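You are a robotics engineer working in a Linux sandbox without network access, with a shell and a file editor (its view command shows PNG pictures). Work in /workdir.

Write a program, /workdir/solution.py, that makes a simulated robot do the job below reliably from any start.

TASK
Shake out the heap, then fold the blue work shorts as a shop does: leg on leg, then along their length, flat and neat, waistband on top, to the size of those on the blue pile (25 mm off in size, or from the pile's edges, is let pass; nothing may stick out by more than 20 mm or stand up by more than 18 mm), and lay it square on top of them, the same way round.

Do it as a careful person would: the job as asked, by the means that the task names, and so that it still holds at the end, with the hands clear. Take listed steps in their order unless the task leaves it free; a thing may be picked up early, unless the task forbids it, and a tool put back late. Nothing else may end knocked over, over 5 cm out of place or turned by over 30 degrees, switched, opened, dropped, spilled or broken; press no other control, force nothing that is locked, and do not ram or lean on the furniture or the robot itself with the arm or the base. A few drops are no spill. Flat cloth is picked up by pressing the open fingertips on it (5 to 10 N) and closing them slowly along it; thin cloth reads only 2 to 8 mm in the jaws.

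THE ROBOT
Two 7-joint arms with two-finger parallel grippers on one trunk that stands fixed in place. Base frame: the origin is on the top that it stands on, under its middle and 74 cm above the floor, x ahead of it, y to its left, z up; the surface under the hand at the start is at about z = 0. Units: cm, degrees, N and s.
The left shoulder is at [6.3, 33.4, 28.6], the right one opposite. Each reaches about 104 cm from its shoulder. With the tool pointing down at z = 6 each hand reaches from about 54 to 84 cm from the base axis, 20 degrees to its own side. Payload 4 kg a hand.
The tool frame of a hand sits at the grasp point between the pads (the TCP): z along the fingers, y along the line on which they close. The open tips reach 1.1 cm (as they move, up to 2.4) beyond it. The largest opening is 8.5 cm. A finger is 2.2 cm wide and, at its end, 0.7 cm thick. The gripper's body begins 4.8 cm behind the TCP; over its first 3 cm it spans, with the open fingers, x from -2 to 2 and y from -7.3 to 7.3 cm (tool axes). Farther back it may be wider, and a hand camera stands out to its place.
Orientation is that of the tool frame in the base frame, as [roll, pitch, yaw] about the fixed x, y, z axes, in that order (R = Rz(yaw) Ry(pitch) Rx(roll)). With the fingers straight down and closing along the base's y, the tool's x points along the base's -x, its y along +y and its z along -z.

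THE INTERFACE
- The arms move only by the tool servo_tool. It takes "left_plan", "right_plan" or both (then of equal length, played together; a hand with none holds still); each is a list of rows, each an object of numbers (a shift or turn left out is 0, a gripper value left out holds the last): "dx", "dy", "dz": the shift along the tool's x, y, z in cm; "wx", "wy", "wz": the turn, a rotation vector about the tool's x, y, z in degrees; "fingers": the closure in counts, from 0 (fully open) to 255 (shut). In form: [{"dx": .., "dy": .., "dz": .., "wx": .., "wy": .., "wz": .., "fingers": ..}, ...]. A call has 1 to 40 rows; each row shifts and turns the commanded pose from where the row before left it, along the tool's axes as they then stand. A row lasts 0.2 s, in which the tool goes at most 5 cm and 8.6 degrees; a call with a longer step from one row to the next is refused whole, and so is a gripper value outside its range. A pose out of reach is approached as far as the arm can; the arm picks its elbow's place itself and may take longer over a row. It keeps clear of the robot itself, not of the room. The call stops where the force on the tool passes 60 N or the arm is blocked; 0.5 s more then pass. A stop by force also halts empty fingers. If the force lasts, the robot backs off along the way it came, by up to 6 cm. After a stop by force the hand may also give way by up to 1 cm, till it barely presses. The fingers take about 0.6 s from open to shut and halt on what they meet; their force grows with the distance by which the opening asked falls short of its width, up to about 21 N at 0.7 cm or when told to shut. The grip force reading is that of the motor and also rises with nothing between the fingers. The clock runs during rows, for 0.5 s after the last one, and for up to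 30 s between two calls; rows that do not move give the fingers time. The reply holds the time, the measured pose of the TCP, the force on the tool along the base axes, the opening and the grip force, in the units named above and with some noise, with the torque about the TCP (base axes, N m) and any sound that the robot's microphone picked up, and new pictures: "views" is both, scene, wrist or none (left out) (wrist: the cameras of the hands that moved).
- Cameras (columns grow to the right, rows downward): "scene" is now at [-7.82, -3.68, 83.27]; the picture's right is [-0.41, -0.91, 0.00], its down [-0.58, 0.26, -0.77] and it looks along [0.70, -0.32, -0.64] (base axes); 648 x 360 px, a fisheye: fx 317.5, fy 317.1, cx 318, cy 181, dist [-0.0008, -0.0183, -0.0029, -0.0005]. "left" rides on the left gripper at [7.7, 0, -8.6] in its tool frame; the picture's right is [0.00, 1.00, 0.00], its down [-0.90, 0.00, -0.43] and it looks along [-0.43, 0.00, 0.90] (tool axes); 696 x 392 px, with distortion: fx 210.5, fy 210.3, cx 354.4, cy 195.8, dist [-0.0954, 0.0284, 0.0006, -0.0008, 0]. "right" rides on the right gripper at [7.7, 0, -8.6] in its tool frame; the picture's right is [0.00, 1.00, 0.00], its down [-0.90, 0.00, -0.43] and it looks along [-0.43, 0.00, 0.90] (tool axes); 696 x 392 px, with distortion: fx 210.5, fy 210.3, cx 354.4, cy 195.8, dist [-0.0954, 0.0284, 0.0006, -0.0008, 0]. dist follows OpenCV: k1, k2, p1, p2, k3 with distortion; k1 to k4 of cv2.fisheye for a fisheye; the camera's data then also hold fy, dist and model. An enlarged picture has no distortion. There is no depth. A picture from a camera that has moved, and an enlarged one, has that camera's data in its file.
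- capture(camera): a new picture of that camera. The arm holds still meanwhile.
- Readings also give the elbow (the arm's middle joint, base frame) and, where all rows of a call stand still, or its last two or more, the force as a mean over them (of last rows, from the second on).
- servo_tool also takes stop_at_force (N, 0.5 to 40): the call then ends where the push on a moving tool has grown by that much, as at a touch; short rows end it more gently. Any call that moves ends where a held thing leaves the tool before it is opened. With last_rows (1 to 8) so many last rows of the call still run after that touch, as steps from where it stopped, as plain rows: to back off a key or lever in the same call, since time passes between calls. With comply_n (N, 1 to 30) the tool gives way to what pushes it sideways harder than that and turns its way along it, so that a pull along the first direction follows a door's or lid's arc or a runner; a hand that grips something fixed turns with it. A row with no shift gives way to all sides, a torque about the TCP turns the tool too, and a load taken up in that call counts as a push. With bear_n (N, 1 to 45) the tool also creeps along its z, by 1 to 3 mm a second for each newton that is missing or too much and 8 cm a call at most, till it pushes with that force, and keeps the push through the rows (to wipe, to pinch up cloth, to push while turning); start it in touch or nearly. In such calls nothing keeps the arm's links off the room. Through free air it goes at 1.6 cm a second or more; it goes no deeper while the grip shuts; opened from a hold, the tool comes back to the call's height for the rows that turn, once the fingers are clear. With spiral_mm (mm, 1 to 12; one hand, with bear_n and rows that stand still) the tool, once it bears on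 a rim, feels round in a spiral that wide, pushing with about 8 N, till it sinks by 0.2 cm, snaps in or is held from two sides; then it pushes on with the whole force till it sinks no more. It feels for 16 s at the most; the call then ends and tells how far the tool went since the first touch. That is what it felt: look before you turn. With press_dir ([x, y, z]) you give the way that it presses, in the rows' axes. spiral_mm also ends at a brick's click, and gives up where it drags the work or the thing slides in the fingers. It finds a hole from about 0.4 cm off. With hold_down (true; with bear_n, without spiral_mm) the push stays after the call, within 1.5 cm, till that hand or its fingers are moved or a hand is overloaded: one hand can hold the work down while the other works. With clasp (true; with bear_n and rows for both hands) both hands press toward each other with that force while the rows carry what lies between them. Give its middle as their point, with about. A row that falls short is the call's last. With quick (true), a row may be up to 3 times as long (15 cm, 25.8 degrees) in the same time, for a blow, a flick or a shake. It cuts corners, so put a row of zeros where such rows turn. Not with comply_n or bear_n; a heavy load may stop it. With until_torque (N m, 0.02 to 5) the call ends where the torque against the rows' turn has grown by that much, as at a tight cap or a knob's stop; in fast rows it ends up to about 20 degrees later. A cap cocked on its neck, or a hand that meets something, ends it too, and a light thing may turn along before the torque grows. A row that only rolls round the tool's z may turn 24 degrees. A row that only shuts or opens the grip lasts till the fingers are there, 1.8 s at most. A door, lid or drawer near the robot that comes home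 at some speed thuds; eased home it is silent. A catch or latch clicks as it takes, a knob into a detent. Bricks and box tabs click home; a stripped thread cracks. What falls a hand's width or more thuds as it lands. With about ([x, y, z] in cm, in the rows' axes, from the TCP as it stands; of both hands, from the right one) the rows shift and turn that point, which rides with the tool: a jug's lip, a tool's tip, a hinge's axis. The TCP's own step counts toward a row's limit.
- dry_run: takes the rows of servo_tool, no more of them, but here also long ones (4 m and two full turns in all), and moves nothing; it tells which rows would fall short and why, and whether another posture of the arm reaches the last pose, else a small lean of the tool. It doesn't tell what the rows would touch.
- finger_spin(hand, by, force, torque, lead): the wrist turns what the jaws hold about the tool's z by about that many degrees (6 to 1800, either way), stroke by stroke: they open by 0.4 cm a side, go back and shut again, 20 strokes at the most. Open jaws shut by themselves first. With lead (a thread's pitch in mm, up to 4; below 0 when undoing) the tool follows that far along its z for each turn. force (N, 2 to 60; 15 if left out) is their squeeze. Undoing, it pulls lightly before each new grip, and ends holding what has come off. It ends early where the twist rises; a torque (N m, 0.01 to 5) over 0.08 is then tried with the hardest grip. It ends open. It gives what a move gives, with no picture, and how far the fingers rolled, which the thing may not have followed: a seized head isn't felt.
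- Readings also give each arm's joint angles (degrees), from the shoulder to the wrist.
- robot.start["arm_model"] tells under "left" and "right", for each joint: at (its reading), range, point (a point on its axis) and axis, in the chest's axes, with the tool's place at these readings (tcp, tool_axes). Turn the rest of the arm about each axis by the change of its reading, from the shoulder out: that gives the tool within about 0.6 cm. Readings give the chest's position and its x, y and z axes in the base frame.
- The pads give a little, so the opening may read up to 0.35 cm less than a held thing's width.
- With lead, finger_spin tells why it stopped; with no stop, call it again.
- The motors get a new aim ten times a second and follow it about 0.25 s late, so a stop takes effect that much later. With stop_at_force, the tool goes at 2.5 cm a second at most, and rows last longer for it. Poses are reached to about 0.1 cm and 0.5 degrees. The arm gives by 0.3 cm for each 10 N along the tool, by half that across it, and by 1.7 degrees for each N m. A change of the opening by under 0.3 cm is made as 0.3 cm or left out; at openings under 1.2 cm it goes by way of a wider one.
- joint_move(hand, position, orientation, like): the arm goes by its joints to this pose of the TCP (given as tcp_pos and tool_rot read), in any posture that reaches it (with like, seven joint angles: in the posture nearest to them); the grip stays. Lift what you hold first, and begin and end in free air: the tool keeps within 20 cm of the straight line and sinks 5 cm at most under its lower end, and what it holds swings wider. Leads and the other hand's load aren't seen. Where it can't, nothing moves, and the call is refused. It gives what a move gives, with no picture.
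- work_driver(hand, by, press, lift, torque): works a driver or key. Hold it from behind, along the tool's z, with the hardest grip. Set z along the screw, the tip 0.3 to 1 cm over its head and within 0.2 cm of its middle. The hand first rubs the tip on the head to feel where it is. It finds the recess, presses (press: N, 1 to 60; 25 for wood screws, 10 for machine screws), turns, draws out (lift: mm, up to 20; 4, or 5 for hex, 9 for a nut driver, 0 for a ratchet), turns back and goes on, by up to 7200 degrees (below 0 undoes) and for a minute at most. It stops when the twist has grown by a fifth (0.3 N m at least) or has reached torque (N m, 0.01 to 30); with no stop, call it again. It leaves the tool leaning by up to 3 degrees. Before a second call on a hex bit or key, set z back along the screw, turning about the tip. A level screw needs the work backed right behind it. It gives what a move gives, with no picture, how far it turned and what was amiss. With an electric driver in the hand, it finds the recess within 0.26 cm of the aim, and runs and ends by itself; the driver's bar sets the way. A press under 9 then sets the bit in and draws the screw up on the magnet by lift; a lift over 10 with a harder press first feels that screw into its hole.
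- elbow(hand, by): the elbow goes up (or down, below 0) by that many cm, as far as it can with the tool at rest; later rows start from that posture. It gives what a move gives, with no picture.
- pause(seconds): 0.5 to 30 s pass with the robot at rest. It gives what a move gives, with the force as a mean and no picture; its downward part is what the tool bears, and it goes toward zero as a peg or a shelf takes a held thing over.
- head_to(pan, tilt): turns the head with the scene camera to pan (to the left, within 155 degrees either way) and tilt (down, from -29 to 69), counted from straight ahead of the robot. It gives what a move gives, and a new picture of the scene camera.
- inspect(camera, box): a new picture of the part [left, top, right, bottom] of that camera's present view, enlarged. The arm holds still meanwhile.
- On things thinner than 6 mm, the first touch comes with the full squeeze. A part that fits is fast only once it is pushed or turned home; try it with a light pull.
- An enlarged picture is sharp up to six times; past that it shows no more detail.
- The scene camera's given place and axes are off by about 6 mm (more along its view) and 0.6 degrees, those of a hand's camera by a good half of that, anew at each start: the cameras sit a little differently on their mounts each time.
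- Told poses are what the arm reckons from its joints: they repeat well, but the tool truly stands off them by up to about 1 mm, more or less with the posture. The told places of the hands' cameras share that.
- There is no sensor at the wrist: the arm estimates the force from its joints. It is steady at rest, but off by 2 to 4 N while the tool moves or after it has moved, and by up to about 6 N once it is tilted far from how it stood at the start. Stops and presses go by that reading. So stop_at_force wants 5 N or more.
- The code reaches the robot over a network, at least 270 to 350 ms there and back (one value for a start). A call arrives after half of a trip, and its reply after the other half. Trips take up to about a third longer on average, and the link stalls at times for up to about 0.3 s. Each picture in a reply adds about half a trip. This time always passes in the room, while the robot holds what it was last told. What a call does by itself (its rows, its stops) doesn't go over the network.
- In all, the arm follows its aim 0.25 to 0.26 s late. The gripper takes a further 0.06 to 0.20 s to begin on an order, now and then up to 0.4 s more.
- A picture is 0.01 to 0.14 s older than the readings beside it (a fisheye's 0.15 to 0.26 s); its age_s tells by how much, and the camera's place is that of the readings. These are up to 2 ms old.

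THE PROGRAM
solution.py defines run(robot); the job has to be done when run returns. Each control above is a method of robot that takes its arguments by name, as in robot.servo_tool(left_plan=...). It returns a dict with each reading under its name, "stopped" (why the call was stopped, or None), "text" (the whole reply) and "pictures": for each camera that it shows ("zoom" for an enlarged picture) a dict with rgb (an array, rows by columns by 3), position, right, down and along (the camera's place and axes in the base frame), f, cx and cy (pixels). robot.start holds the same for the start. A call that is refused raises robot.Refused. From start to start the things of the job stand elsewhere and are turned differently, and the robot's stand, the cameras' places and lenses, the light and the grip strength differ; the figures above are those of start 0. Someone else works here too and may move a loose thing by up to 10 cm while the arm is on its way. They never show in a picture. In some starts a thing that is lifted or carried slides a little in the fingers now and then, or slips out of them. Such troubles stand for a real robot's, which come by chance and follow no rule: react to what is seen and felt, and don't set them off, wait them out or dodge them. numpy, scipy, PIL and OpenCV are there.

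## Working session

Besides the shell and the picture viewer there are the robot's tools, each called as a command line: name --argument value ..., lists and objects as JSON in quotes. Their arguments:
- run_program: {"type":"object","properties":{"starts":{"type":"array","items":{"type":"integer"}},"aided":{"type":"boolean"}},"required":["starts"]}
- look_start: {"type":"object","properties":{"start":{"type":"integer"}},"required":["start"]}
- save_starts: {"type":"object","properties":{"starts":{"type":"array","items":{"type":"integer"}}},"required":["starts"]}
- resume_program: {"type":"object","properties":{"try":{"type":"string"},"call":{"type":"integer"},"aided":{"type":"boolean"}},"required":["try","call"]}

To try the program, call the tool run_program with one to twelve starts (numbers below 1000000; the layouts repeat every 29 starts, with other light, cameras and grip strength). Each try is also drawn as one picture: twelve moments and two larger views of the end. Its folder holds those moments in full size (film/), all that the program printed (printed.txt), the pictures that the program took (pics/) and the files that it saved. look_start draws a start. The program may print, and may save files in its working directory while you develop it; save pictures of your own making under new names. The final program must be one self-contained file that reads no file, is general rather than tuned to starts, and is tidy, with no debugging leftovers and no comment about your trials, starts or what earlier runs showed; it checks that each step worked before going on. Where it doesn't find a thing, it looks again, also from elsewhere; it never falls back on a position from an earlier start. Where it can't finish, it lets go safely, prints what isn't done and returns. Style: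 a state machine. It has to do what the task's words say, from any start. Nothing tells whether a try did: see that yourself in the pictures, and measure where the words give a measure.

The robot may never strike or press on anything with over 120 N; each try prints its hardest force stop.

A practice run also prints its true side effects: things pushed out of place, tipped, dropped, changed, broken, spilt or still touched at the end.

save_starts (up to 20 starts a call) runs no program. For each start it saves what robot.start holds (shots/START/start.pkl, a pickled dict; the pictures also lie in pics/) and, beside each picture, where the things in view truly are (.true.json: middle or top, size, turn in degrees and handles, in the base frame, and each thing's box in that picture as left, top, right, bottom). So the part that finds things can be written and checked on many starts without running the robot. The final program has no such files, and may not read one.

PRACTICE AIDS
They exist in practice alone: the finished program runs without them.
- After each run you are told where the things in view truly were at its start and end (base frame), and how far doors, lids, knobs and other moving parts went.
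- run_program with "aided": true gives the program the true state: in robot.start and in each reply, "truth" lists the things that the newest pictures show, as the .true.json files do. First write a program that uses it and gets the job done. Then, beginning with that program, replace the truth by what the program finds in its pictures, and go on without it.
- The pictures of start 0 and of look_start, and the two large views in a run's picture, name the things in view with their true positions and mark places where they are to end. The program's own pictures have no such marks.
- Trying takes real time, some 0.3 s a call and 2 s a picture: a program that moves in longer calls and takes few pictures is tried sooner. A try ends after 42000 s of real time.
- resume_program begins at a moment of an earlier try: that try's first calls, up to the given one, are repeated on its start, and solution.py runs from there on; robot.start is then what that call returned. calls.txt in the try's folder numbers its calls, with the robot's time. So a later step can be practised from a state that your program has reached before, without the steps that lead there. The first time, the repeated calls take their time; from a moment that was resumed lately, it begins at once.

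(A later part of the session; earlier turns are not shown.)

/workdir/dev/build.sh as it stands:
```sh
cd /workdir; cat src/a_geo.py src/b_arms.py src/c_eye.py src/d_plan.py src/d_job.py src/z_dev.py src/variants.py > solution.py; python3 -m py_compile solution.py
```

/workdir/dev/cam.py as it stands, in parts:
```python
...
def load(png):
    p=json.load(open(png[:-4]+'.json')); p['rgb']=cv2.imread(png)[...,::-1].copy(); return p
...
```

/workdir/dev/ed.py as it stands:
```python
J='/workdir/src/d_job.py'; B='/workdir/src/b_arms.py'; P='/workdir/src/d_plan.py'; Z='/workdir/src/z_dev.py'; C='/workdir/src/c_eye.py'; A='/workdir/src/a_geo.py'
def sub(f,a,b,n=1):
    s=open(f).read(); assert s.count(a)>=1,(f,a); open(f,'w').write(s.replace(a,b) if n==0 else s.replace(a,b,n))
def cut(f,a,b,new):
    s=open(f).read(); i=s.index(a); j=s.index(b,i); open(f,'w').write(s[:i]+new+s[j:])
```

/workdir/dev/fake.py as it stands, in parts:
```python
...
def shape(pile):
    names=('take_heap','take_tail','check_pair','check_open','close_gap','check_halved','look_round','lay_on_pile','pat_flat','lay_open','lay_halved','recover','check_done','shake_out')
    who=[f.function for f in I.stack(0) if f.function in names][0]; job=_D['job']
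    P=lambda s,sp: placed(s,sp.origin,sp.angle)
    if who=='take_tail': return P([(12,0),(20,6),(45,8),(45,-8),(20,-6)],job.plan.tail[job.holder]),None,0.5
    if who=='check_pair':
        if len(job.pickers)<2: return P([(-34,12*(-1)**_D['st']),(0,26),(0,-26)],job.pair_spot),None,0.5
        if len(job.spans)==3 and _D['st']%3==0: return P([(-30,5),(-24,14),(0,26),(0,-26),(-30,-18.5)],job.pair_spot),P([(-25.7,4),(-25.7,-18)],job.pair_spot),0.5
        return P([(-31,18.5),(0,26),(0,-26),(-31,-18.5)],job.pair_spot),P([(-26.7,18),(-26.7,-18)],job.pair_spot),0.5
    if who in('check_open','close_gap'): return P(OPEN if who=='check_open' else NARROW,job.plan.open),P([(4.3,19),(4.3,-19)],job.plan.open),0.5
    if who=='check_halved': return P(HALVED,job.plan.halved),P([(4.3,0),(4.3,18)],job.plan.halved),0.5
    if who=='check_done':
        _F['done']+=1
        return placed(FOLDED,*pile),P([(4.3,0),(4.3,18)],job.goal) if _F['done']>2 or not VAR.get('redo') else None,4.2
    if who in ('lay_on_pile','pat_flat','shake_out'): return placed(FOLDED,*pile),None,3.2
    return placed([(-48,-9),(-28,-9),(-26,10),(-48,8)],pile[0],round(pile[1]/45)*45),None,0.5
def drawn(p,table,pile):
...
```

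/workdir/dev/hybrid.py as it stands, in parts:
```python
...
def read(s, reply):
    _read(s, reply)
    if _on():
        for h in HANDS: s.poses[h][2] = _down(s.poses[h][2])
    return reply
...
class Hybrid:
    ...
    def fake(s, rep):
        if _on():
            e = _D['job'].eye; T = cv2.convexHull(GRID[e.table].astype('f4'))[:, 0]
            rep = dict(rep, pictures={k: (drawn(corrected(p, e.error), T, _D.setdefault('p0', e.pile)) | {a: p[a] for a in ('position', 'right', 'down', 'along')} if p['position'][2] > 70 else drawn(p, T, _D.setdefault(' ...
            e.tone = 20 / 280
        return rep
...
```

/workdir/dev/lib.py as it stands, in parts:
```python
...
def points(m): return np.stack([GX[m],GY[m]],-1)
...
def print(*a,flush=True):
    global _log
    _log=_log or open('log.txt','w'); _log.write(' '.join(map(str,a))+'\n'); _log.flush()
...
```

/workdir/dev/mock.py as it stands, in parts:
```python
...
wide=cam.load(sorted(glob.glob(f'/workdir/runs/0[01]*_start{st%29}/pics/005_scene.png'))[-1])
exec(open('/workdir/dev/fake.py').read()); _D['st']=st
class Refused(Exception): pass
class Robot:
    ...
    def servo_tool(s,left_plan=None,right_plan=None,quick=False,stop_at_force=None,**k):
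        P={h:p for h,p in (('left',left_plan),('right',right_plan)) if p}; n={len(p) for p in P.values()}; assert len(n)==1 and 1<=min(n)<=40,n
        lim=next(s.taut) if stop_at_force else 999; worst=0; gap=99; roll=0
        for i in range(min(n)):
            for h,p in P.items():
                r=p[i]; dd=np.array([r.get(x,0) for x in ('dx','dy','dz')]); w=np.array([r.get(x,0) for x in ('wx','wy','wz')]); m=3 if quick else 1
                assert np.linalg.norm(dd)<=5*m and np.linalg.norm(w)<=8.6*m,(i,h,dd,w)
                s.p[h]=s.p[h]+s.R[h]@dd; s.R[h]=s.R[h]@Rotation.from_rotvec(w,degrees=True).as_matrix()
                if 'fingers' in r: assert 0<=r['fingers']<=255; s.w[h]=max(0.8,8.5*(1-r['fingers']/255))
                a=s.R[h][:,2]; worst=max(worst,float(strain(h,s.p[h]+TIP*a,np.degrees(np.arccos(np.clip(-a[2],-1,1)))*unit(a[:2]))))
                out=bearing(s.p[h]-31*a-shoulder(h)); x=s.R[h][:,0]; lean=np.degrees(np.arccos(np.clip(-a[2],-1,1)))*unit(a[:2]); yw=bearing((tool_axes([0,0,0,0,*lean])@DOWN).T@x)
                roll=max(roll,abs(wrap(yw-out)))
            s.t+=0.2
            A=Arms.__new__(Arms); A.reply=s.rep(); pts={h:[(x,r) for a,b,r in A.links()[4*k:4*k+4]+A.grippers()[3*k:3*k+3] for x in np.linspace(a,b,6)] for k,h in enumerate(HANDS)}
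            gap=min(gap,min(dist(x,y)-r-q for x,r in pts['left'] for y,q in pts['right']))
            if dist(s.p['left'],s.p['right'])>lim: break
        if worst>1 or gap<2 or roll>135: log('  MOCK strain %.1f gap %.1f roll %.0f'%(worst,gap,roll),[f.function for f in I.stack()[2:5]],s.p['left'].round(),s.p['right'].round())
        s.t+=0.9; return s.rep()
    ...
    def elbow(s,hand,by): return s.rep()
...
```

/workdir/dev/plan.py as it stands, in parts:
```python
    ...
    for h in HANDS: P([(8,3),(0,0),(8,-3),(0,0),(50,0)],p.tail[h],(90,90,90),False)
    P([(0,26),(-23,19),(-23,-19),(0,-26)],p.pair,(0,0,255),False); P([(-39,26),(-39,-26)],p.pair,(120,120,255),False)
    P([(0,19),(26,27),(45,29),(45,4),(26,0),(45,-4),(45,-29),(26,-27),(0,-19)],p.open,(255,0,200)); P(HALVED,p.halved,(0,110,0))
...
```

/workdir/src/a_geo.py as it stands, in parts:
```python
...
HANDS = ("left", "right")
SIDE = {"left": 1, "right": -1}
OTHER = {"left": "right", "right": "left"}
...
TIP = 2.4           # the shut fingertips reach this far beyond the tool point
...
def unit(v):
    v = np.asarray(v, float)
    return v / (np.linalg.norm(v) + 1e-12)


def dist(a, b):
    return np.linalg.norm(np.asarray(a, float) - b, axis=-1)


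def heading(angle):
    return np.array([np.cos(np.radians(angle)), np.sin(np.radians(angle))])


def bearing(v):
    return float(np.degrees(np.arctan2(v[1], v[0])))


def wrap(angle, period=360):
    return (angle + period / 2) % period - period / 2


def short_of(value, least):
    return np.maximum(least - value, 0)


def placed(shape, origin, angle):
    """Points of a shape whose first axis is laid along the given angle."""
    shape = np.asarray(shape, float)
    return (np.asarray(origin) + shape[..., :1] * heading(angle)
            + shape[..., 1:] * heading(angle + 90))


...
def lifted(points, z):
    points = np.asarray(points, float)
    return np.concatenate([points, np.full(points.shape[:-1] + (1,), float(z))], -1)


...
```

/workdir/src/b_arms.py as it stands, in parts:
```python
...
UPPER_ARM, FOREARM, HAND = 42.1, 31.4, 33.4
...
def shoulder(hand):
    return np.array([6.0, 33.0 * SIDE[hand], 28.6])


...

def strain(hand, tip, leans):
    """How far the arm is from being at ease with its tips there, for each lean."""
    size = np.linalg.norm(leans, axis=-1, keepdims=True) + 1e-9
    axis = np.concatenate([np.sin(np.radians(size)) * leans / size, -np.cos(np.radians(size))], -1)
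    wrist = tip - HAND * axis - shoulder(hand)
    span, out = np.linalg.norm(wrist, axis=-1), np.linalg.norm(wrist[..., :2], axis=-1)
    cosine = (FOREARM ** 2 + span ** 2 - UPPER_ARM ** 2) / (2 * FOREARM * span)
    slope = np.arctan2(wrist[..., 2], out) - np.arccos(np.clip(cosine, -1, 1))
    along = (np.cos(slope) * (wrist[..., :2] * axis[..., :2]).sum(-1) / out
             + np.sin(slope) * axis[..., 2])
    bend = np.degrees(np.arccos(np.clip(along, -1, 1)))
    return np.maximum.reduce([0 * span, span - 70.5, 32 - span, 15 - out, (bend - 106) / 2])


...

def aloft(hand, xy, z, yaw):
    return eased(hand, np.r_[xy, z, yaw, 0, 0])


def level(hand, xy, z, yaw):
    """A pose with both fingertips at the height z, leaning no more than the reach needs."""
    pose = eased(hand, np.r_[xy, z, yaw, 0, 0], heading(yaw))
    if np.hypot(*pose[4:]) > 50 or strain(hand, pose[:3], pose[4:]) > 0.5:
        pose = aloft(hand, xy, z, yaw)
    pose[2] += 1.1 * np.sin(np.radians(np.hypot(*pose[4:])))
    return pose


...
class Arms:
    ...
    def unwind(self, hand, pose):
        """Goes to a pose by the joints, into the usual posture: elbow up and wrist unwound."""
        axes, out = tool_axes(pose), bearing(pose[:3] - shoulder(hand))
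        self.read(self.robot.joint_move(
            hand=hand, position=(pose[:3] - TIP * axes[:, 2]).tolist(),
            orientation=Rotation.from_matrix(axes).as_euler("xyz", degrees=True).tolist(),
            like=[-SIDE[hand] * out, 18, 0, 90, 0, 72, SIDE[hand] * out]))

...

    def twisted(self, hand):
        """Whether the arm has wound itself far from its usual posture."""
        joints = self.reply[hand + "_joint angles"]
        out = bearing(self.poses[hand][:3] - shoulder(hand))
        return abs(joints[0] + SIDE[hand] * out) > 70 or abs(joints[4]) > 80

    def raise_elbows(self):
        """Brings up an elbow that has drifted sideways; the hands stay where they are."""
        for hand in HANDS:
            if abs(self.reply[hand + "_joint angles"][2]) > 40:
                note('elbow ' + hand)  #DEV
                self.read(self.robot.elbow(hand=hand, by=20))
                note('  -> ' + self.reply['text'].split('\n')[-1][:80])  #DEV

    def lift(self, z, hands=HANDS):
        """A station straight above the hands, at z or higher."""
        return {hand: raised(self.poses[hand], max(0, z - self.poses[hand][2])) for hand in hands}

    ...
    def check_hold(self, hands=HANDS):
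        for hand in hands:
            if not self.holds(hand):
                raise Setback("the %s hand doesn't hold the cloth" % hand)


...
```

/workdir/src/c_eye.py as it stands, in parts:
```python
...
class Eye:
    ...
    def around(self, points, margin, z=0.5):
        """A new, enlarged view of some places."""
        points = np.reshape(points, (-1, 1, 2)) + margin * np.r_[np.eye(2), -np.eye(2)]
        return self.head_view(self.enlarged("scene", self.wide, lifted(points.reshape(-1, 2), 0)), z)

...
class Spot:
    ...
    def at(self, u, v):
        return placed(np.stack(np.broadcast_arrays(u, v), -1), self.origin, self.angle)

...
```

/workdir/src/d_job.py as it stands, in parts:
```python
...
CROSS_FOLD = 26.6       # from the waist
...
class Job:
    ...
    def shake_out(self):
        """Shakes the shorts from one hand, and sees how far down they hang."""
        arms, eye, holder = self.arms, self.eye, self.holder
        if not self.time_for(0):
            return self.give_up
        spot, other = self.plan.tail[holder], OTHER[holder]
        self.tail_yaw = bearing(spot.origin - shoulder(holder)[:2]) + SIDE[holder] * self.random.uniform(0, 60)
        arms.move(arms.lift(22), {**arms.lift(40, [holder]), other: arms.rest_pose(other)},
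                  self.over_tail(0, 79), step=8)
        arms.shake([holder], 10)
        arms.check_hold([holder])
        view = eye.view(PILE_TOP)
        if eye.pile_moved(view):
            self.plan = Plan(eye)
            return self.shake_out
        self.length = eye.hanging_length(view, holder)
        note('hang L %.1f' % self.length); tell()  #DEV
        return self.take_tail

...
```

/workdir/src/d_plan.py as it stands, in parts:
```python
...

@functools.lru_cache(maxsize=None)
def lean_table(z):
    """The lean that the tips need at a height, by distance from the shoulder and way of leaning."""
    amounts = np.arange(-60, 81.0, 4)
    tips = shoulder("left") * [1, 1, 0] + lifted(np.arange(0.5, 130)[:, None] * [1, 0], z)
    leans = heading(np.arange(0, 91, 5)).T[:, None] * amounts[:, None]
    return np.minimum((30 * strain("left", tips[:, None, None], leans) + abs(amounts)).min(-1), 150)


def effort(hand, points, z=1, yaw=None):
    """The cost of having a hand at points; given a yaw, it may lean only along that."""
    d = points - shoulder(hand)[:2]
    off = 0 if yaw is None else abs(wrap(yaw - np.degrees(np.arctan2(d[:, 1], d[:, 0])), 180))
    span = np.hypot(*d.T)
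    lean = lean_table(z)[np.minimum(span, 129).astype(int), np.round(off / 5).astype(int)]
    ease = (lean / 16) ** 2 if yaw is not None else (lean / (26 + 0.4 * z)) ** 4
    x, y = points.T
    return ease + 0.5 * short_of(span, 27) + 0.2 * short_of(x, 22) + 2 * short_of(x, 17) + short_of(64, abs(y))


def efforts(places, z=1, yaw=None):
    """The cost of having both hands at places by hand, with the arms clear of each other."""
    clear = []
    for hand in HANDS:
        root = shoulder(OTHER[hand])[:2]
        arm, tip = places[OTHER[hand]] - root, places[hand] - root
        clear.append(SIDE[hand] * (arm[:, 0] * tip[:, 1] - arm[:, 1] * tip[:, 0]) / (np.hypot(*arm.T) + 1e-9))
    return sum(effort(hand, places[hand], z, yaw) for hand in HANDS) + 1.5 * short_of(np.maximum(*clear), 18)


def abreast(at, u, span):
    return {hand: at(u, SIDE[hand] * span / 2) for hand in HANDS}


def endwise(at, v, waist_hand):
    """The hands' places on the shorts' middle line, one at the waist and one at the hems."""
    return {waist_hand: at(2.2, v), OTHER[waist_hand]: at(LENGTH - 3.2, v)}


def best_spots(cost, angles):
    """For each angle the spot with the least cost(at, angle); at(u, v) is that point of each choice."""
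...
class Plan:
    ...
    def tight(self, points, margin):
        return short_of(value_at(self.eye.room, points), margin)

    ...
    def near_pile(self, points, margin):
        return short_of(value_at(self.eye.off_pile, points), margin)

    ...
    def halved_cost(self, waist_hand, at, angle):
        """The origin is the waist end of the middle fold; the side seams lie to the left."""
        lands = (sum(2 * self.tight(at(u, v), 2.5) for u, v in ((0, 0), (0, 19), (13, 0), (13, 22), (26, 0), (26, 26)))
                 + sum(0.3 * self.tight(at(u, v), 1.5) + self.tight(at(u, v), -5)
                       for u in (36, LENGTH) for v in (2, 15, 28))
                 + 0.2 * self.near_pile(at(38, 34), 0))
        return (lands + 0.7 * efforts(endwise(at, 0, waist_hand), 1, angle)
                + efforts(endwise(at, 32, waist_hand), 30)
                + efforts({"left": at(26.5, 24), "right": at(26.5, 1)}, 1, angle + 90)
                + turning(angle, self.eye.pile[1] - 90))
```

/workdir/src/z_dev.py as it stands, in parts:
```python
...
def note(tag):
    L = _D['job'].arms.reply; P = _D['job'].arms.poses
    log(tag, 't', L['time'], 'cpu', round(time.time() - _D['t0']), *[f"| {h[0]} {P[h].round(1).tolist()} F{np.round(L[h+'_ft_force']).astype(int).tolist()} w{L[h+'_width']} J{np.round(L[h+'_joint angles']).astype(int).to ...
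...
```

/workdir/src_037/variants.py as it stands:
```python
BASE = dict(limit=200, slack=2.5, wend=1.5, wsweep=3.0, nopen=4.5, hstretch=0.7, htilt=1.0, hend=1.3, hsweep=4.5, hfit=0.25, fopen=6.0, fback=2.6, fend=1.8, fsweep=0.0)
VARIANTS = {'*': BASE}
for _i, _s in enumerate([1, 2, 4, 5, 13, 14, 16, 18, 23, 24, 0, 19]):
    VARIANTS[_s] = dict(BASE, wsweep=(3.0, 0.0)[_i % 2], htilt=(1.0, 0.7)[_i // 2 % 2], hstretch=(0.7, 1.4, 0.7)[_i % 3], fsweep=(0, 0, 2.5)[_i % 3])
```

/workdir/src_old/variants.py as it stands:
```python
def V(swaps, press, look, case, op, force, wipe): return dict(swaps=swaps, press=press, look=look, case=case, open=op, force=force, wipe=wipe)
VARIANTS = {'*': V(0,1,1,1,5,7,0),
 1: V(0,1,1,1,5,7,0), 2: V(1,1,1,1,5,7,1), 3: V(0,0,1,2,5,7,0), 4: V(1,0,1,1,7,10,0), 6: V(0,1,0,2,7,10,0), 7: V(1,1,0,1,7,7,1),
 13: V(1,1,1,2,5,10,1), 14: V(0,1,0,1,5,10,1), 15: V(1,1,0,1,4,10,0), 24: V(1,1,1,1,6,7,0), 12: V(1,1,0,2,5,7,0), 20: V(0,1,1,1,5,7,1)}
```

```bash
cd /workdir && grep -m1 '^SHORT' runs/038_start12/log.txt; grep -B3 -m1 '^SHORT' runs/038_start12/log.txt | head -3 | cut -c1-250; grep -m1 '^setback' runs/038_start12/log.txt; grep '^NOTE halved' runs/038_start12/log.txt; python3 - <<'EOF'
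import pickle
s=pickle.load(open('/workdir/shots/0/start.pkl','rb')); print(s['arm_model']['left']['range'])
EOF
python3 dev/mock.py 12; python3 dev/plan.py 12 20 19 25 0 9 22 1
```

```text
SHORT 15.0 time: 228.3 | left_tcp_pos: [52.38, -18.36, 22.49] | left_tool_rot: [-179.2, -20.0, 14.7] | left_ft_force: [-0.1, 0.5, 0.0] | left_wrist_torque: [-0.02, 0.02, 0.05] | left_width: 5.21 | left_grip_force: 0.0 | left_joint angles: [53.4, 54.5, -9.5, 38.7, 27.4, 82.7, -76.0] | left_elbow: [26.79, 5.89, 53.09] | left hand out of reach, approached as far as the arm can: row 13 (row 13: the arm would meet the other arm; short by 2.8 cm and 1.0 degrees) | right_tcp_pos: [30.67, -33.73, 23.01] | right_tool_rot: [179.2, 15.7, 14.6] | right_ft_force: [-0.5, 0.7, 1.2] | right_wrist_torque: [-0.22, -0.17, 0.02] | right_width: 5.21 | right_grip_force: 0.1 | right_joint angles: [13.5, 8.7, 12.2, 114.9, 2.6, 71.7, 12.3] | right_elbow: [12.4, -32.0, 70.2] | right hand out of reach, approached as far as the arm can: row 13 (row 13: the arm would meet the other arm; short by 0.8 cm and 1.0 degrees) | left joints allow a turn about the tool's z of: [260.0, -100.0] | right joints allow a turn about the tool's z of: [190.0, -170.0] | chest position: [0.01, -0.02, 28.6] | chest axes: [[1.0, 0.0, 0.0], [0.0, 1.0, 0.0], [0.0, 0.0, 1.0]] | head pan, tilt: [-0.1, 51.9]
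pile 0.045 [61.9 -6.9] 42.5
== lay_on_pile
fold [26.1  0.3] [44.1 28.1] 0.064
setback t 232.3 cpu 327 | l [53.0,-18.4,12.7,14.9,19.1,6.0] F[-1,-1,0] w5.21 J[54,55,-9,38,27,83,-76] | r [30.0,-33.8,13.4,14.7,-15.0,-4.7] F[0,1,1] w5.21 J[14,9,12,115,3,72,12]
NOTE halved 0.022 [17. -9.] -70.1 area 1068 seam [0.267 4.38  4.38 ]
[[-175.0, 175.0], [-126.0, 126.0], [-175.0, 175.0], [2.0, 145.0], [-175.0, 175.0], [-117.0, 117.0], [-175.0, 175.0]]
The shorts lie folded on the pile.
12 plan left ([28.0, -14.0], 80.0, 3.2) ([29.0, 22.0], -80.0, 2.1) ([66.0, -16.0], 10.0, 1.7) ([34.0, 8.0], -75.0, 5.3) ([17.0, -9.0], -70.0, 7.3)
  MOCK strain 1.8 gap 22.6 roll 79 ['play', 'move', 'carry'] [19. -2. 56.] [ 26. -45.  56.]
apex ['left', 'right'] ['left', 'right']
  MOCK strain 1.4 gap 11.8 roll 106 ['play', 'move', 'carry'] [19. -2. 56.] [ 26. -45.  56.]
pair [-32.   0.] [ 68.  -13.5] 10.0 1.1
  MOCK strain 1.3 gap 27.0 roll 75 ['play', 'move', 'carry'] [21.  1. 56.] [ 28. -43.  56.]
  MOCK strain 1.3 gap 9.4 roll 138 ['play', 'move', 'lay'] [50. 11. 14.] [18.  2. 14.]
  MOCK strain 0.0 gap 10.8 roll 139 ['play', 'release', 'lay_open'] [49. 12. 14.] [17.  4. 14.]
  MOCK strain 0.0 gap 10.2 roll 139 ['play', 'move', 'withdraw'] [40. 56. 32.] [ 40. -56.  32.]
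NOTE ends 0.0 [44.5, 44.5]
NOTE gap 6.5 at 41.4 0.0
NOTE gap 2.5 at 41.4 0.0
NOTE halved 0.021 [17. -9.] -70.0 area 1070 seam [0.286 4.38  4.38 ]
  MOCK strain 1.8 gap -10.8 roll 80 ['play', 'move', 'reach'] [ 48. -27.  14.] [ 29. -32.  14.]
  MOCK strain 1.4 gap -10.8 roll 80 ['play', 'pinch', 'lay_on_pile'] [ 48. -27.  14.] [ 29. -32.  14.]
  MOCK strain 2.2 gap -10.8 roll 80 ['play', 'move', 'carry'] [55. 18. 40.] [39.  5. 40.]
  MOCK strain 2.2 gap 3.7 roll 70 ['play', 'move', 'lay'] [76. -9. 17.] [ 61. -23.  17.]
  MOCK strain 1.6 gap 3.7 roll 70 ['play', 'release', 'lay_on_pile'] [76. -9. 18.] [ 61. -23.  17.]
  MOCK strain 1.5 gap 3.6 roll 70 ['play', 'move', 'withdraw'] [40. 56. 32.] [ 40. -56.  32.]
  MOCK strain 1.5 gap 8.5 roll 58 ['play', 'move', 'pat_flat'] [75. -9. 21.] [ 62. -23.  21.]
  MOCK strain 1.8 gap 8.5 roll 58 ['play', 'move', 'pat_flat'] [ 69. -15.  21.] [ 53. -31.  24.]
  MOCK strain 2.1 gap 8.7 roll 69 ['play', 'move', 'pat_flat'] [69.  1. 21.] [ 54. -14.  21.]
  MOCK strain 1.8 gap 8.3 roll 78 ['play', 'move', 'pat_flat'] [55.  1. 21.] [ 39. -13.  24.]
NOTE done [-15.8 -12.4] [12.8 14.2] seam [0.276 4.7   4.22 ]

12 plan left ([28.0, -28.0], 80.0, 3.3) ([29.0, 22.0], -80.0, 2.2) ([66.0, -16.0], 10.0, 2.0) ([34.0, 8.0], -75.0, 5.3) ([16.0, -10.0], -65.0, 7.7)
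20 plan left ([28.0, -20.0], 80.0, 4.9) ([29.0, 24.0], -80.0, 2.2) ([64.0, -26.0], 5.0, 3.5) ([34.0, -2.0], -80.0, 8.3) ([14.0, 9.0], -45.0, 15.8)
19 plan right ([29.0, -12.0], 70.0, 1.2) ([29.0, 26.0], -80.0, 3.0) ([76.0, 27.0], 5.0, 5.9) ([29.0, 3.0], 50.0, 9.1) ([42.0, -9.0], 45.0, 0.1)
25 plan right ([29.0, -12.0], 70.0, 1.2) ([29.0, 18.0], -80.0, 2.6) ([74.0, 16.0], -20.0, 6.3) ([28.0, -3.0], 45.0, 4.7) ([44.0, -12.0], 45.0, 0.1)
0 plan right ([29.0, -18.0], 80.0, 1.9) ([29.0, 6.0], -70.0, 1.2) ([71.0, -21.0], 15.0, 0.1) ([32.0, -21.0], 65.0, 2.1) ([26.0, -16.0], 20.0, 5.3)
9 plan right ([30.0, -8.0], 90.0, 1.6) ([34.0, 2.0], -70.0, 1.2) ([72.0, -14.0], 15.0, 0.0) ([34.0, -22.0], 60.0, 1.4) ([40.0, -28.0], 45.0, 3.2)
22 plan right ([29.0, -26.0], 70.0, 1.9) ([32.0, 3.0], -70.0, 1.2) ([71.0, -22.0], 15.0, 0.1) ([32.0, -22.0], 60.0, 2.5) ([29.0, -20.0], 25.0, 4.1)
1 plan left ([29.0, -26.0], 40.0, 2.6) ([41.0, -4.0], -50.0, 2.5) ([66.0, -8.0], 15.0, 2.1) ([24.0, 9.0], -30.0, 3.0) ([18.0, -15.0], -30.0, 1.0)
4.22083592414856
```

View /workdir/dev/m.png

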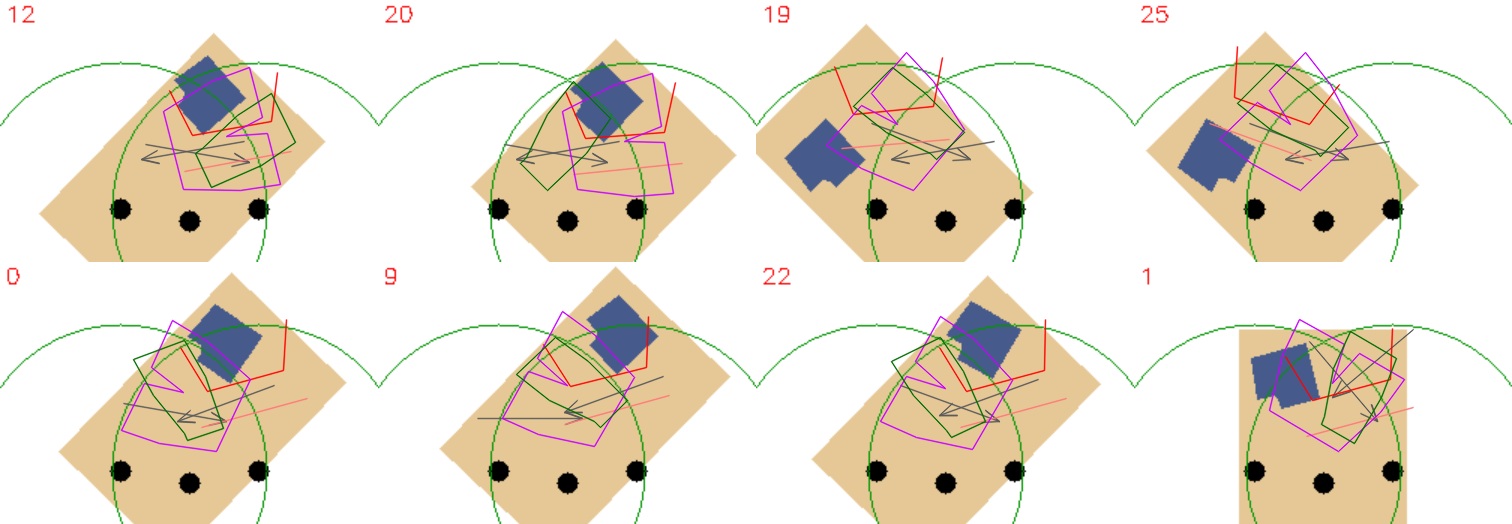

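```bash
cd /workdir && cat > /tmp/e6.py <<'EOF'
exec(open('/workdir/dev/ed.py').read())
cut(B,"def strain(","def aloft(",'''def posture(hand, tip, leans):
    """For each lean: how far the arm is from being at ease, and its upper arm's angle from upright."""
    size = np.linalg.norm(leans, axis=-1, keepdims=True) + 1e-9
    axis = np.concatenate([np.sin(np.radians(size)) * leans / size, -np.cos(np.radians(size))], -1)
    wrist = tip - HAND * axis - shoulder(hand)
    span, out = np.linalg.norm(wrist, axis=-1), np.linalg.norm(wrist[..., :2], axis=-1)
    rise = np.arctan2(wrist[..., 2], out)

    def corner(side, other):
        return np.arccos(np.clip((side ** 2 + span ** 2 - other ** 2) / (2 * side * span), -1, 1))

    slope = rise - corner(FOREARM, UPPER_ARM)
    along = np.cos(slope) * (wrist[..., :2] * axis[..., :2]).sum(-1) / out + np.sin(slope) * axis[..., 2]
    bend = np.degrees(np.arccos(np.clip(along, -1, 1)))
    return (np.maximum.reduce([0 * span, span - 70.5, 30 - span, 15 - out, (bend - 106) / 2]),
            90 - np.degrees(rise + corner(UPPER_ARM, FOREARM)))


def eased(hand, pose, way=None):
    """The pose with the least added lean, along a given way or else the arm's, that is at ease.

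    An upright upper arm is shunned too, as the arm winds itself up there.
    """
    pose = np.array(pose, float)
    if way is None:
        way = unit(pose[:2] - shoulder(hand)[:2])
    amounts = np.arange(-60, 101.0)
    leans = pose[4:] + amounts[:, None] * way
    strain, tilt = posture(hand, pose[:3], leans)
    pose[4:] = leans[np.argmin(100 * strain + 3 * short_of(tilt, 9) + abs(amounts))]
    return pose


''')
sub(B,"strain(hand, pose[:3], pose[4:]) > 0.5","posture(hand, pose[:3], pose[4:])[0] > 0.5")
cut(B,"    def twisted(self","    def lift(self",'''    def twisted(self, hand):
        """Whether the arm has wound itself far from its usual posture."""
        joints = self.reply[hand + "_joint angles"]
        out = bearing(self.poses[hand][:3] - shoulder(hand))
        return abs(joints[0] + SIDE[hand] * out) > 80 or abs(joints[2]) > 100 or abs(joints[4]) > 80

    def raise_elbows(self):
        """Brings up an elbow that has drifted sideways; the hands stay where they are."""
        for hand in HANDS:
            _, tilt, drift = self.reply[hand + "_joint angles"][:3]
            if tilt > 12 and 45 < abs(drift) < 100:
                note('elbow ' + hand)  #DEV
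                self.read(self.robot.elbow(hand=hand, by=20))
                note('  ->')  #DEV

''')
cut(P,"@functools.lru_cache","def abreast",'''@functools.lru_cache(maxsize=None)
def lean_table(z):
    """The outward lean that the tips need at a height, by distance from the shoulder and way of leaning."""
    amounts = np.arange(-60, 81.0, 2)
    tips = shoulder("left") * [1, 1, 0] + lifted(np.arange(0.5, 130)[:, None] * [1, 0], z)
    leans = heading(np.arange(0, 91, 5)).T[:, None] * amounts[:, None]
    costs = 30 * posture("left", tips[:, None, None], leans)[0] + abs(amounts)
    return np.minimum(costs.min(-1), 150) * np.sign(amounts[costs.argmin(-1)] + 0.1)


def lean_needed(hand, points, z, yaw):
    """The lean of a hand at points; given a yaw, it may lean only along that."""
    d = points - shoulder(hand)[:2]
    out = np.degrees(np.arctan2(d[:, 1], d[:, 0]))
    off = 0 * out if yaw is None else wrap(yaw - out, 180)
    amount = lean_table(z)[np.minimum(np.hypot(*d.T), 129).astype(int), np.round(abs(off) / 5).astype(int)]
    return (amount * heading(out + off)).T


def effort(hand, points, z=1, yaw=None):
    """The cost of having a hand at points."""
    lean, (x, y) = np.hypot(*lean_needed(hand, points, z, yaw).T), points.T
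    ease = (lean / 16) ** 2 if yaw is not None else (lean / (26 + 0.4 * z)) ** 4
    return (ease + 0.5 * short_of(dist(points, shoulder(hand)[:2]), 27)
            + short_of(dist(points, shoulder(OTHER[hand])[:2]), 22)
            + 0.2 * short_of(x, 22) + 2 * short_of(x, 17) + short_of(64, abs(y)))


def efforts(places, z=1, yaw=None):
    """The cost of having both hands at places by hand, with the arms clear of each other."""
    clear, wrists = [], []
    for hand in HANDS:
        root = shoulder(OTHER[hand])[:2]
        arm, tip = places[OTHER[hand]] - root, places[hand] - root
        clear.append(SIDE[hand] * (arm[:, 0] * tip[:, 1] - arm[:, 1] * tip[:, 0]) / (np.hypot(*arm.T) + 1e-9))
        wrists.append(places[hand] - HAND * np.radians(lean_needed(hand, places[hand], z, yaw)))
    return (sum(effort(hand, places[hand], z, yaw) for hand in HANDS)
            + 1.5 * short_of(np.maximum(*clear), 18) + 1.5 * short_of(dist(*wrists), 16))


''')
sub(P,'''                 + sum(0.3 * self.tight(at(u, v), 1.5) + self.tight(at(u, v), -5)
                       for u in (36, LENGTH) for v in (2, 15, 28))''','''                 + sum(0.3 * self.tight(at(u, v), 1.5) + 0.7 * self.tight(at(u, v), -5) + self.near_pile(at(u, v), -1)
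                       for u in (36, LENGTH) for v in (2, 15, 28))''')
sub(P,'''efforts({"left": at(26.5, 24), "right": at(26.5, 1)}, 1, angle + 90)''','''efforts({"left": at(CROSS_FOLD, 24), "right": at(CROSS_FOLD, 2.5)}, 1, angle + 90)''')
sub(J,'''        arms.check_hold([holder])
        view = eye.around([spot.at(6, 0)''','''        if arms.twisted(holder):
            arms.unwind(holder, arms.poses[holder])
        arms.check_hold([holder])
        view = eye.around([spot.at(6, 0)''')
sub('/workdir/dev/mock.py',"float(strain(h,s.p[h]+TIP*a,np.degrees(np.arccos(np.clip(-a[2],-1,1)))*unit(a[:2])))","float(posture(h,s.p[h]+TIP*a,np.degrees(np.arccos(np.clip(-a[2],-1,1)))*unit(a[:2]))[0])")
sub('/workdir/dev/fake.py',"placed([(-48,-9),(-28,-9),(-26,10),(-48,8)],pile[0],round(pile[1]/45)*45)","placed([(-46,-9),(-28,-9),(-26,10),(-46,8)],pile[0],round(pile[1]/45)*45 if pile[1]<120 else 145)")
sub('/workdir/dev/plan.py',"(-23,19),(-23,-19)","(-32,19),(-32,-19)")
sub('/workdir/dev/plan.py',"[(-39,26),(-39,-26)]","[(-44,26),(-44,-26)]")
EOF
python3 /tmp/e6.py; sh dev/build.sh; python3 dev/plan.py 12 20 19 25 0 9 22 1 3 4 13 17
```

```text
12 plan left ([28.0, -28.0], 80.0, 3.2) ([28.0, 15.0], -80.0, 2.1) ([66.0, -16.0], 10.0, 2.0) ([34.0, 6.0], -75.0, 5.3) ([16.0, -12.0], -60.0, 10.4)
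20 plan left ([28.0, -20.0], 80.0, 4.9) ([29.0, 24.0], -80.0, 2.2) ([64.0, -26.0], 5.0, 3.5) ([34.0, -2.0], -80.0, 8.2) ([14.0, 21.0], -65.0, 24.4)
19 plan right ([29.0, -8.0], 70.0, 1.0) ([29.0, 26.0], -80.0, 3.0) ([77.0, 28.0], 10.0, 5.8) ([29.0, 4.0], 50.0, 8.4) ([42.0, -9.0], 45.0, 0.1)
25 plan right ([29.0, -8.0], 70.0, 1.0) ([29.0, 21.0], -80.0, 2.6) ([74.0, 16.0], -20.0, 6.3) ([28.0, -3.0], 45.0, 4.2) ([44.0, -12.0], 45.0, 0.1)
0 plan right ([29.0, -21.0], 70.0, 1.7) ([29.0, 6.0], -70.0, 1.0) ([71.0, -21.0], 15.0, 0.1) ([32.0, -21.0], 65.0, 1.9) ([26.0, -16.0], 20.0, 5.4)
9 plan right ([30.0, -6.0], 90.0, 1.6) ([32.0, 2.0], -70.0, 1.0) ([72.0, -14.0], 15.0, 0.0) ([23.0, -12.0], 25.0, 1.8) ([28.0, -21.0], 15.0, 2.9)
22 plan right ([29.0, -21.0], 70.0, 1.9) ([32.0, 2.0], -70.0, 1.0) ([71.0, -24.0], 10.0, 0.0) ([32.0, -22.0], 60.0, 2.2) ([29.0, -20.0], 25.0, 3.9)
1 plan left ([29.0, -26.0], 40.0, 2.6) ([41.0, -4.0], -50.0, 2.3) ([66.0, -8.0], 15.0, 2.1) ([24.0, 9.0], -30.0, 2.6) ([18.0, -15.0], -30.0, 1.0)
3 plan left ([29.0, -12.0], 70.0, 1.2) ([32.0, 2.0], -50.0, 1.5) ([76.0, -16.0], 0.0, 0.0) ([29.0, 10.0], -45.0, 1.6) ([22.0, -8.0], -45.0, 0.5)
4 plan left ([29.0, -27.0], 40.0, 2.8) ([40.0, -6.0], -40.0, 2.0) ([66.0, -8.0], 15.0, 2.0) ([24.0, 8.0], -30.0, 3.4) ([23.0, -15.0], -30.0, 0.4)
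13 plan left ([29.0, -26.0], 40.0, 2.6) ([38.0, -3.0], -50.0, 2.1) ([66.0, -9.0], 15.0, 5.3) ([23.0, -3.0], -5.0, 4.5) ([16.0, -14.0], -25.0, 1.0)
17 plan left ([29.0, -12.0], 70.0, 1.2) ([36.0, -2.0], -40.0, 1.7) ([71.0, -10.0], 10.0, 0.1) ([24.0, 8.0], -25.0, 2.8) ([20.0, -14.0], -25.0, 0.3)
5.196137428283691
```

View /workdir/dev/m.png

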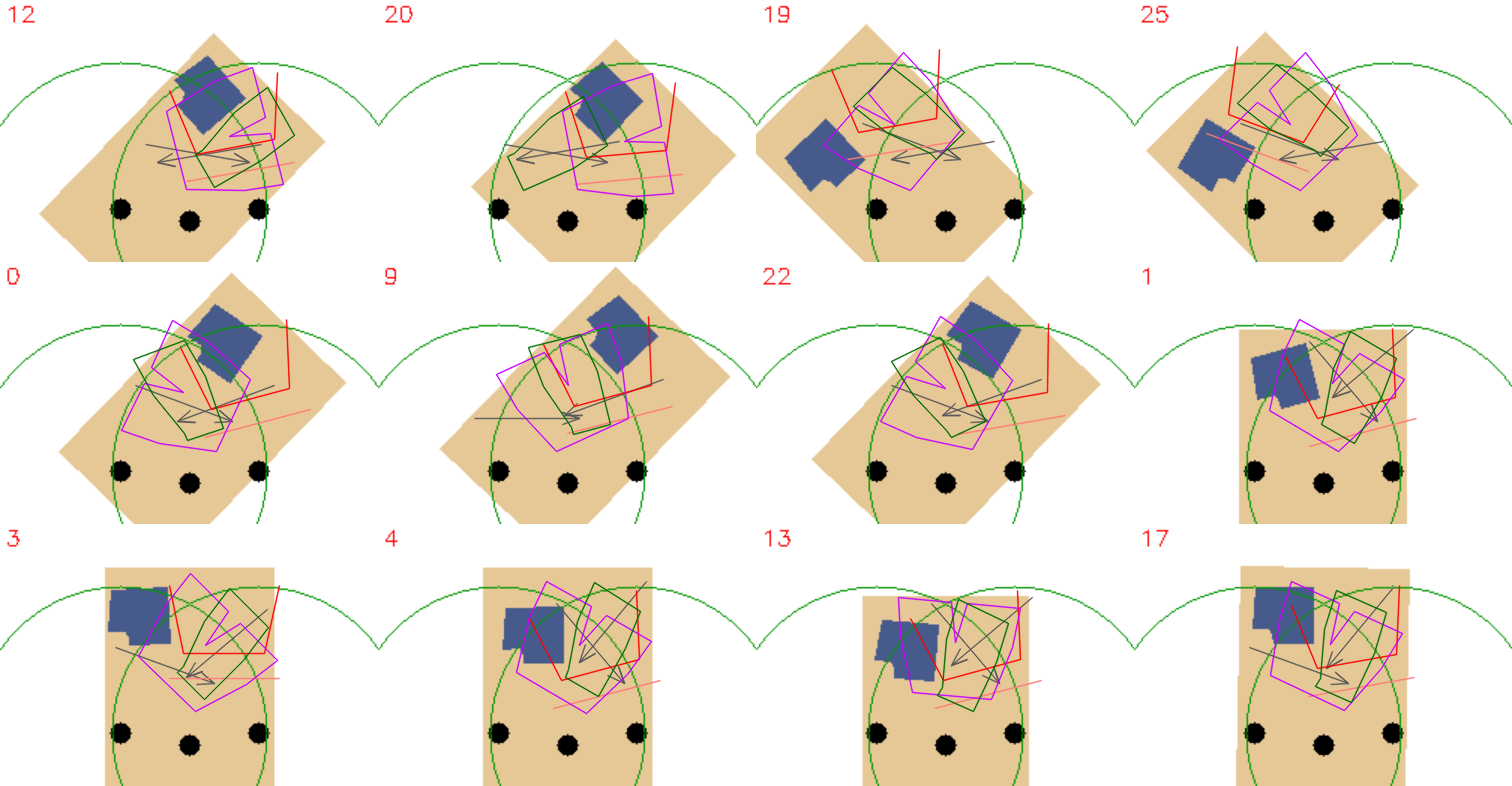

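```bash
cd /workdir && ls && wc -l src/*.py && cat dev/build.sh && cat src/variants.py
```

```text
__pycache__
dev
exp
pics
runs
shots
solution.py
src
src_037
src_old
start0
  319 src/a_geo.py
  388 src/b_arms.py
  324 src/c_eye.py
  419 src/d_job.py
  150 src/d_plan.py
    2 src/variants.py
   59 src/z_dev.py
 1661 total
cd /workdir; cat src/a_geo.py src/b_arms.py src/c_eye.py src/d_plan.py src/d_job.py src/z_dev.py src/variants.py > solution.py; python3 -m py_compile solution.py
BASE = dict(limit=420, quit=1, long=51, wsweep=1.5, hstretch=0.8, hfit=0.14, hseam=2.2, fopen=5.2, finset=2.5, fback=1.5, fsweep=0.0, pat=0.7)
VARIANTS = {'*': BASE}
```

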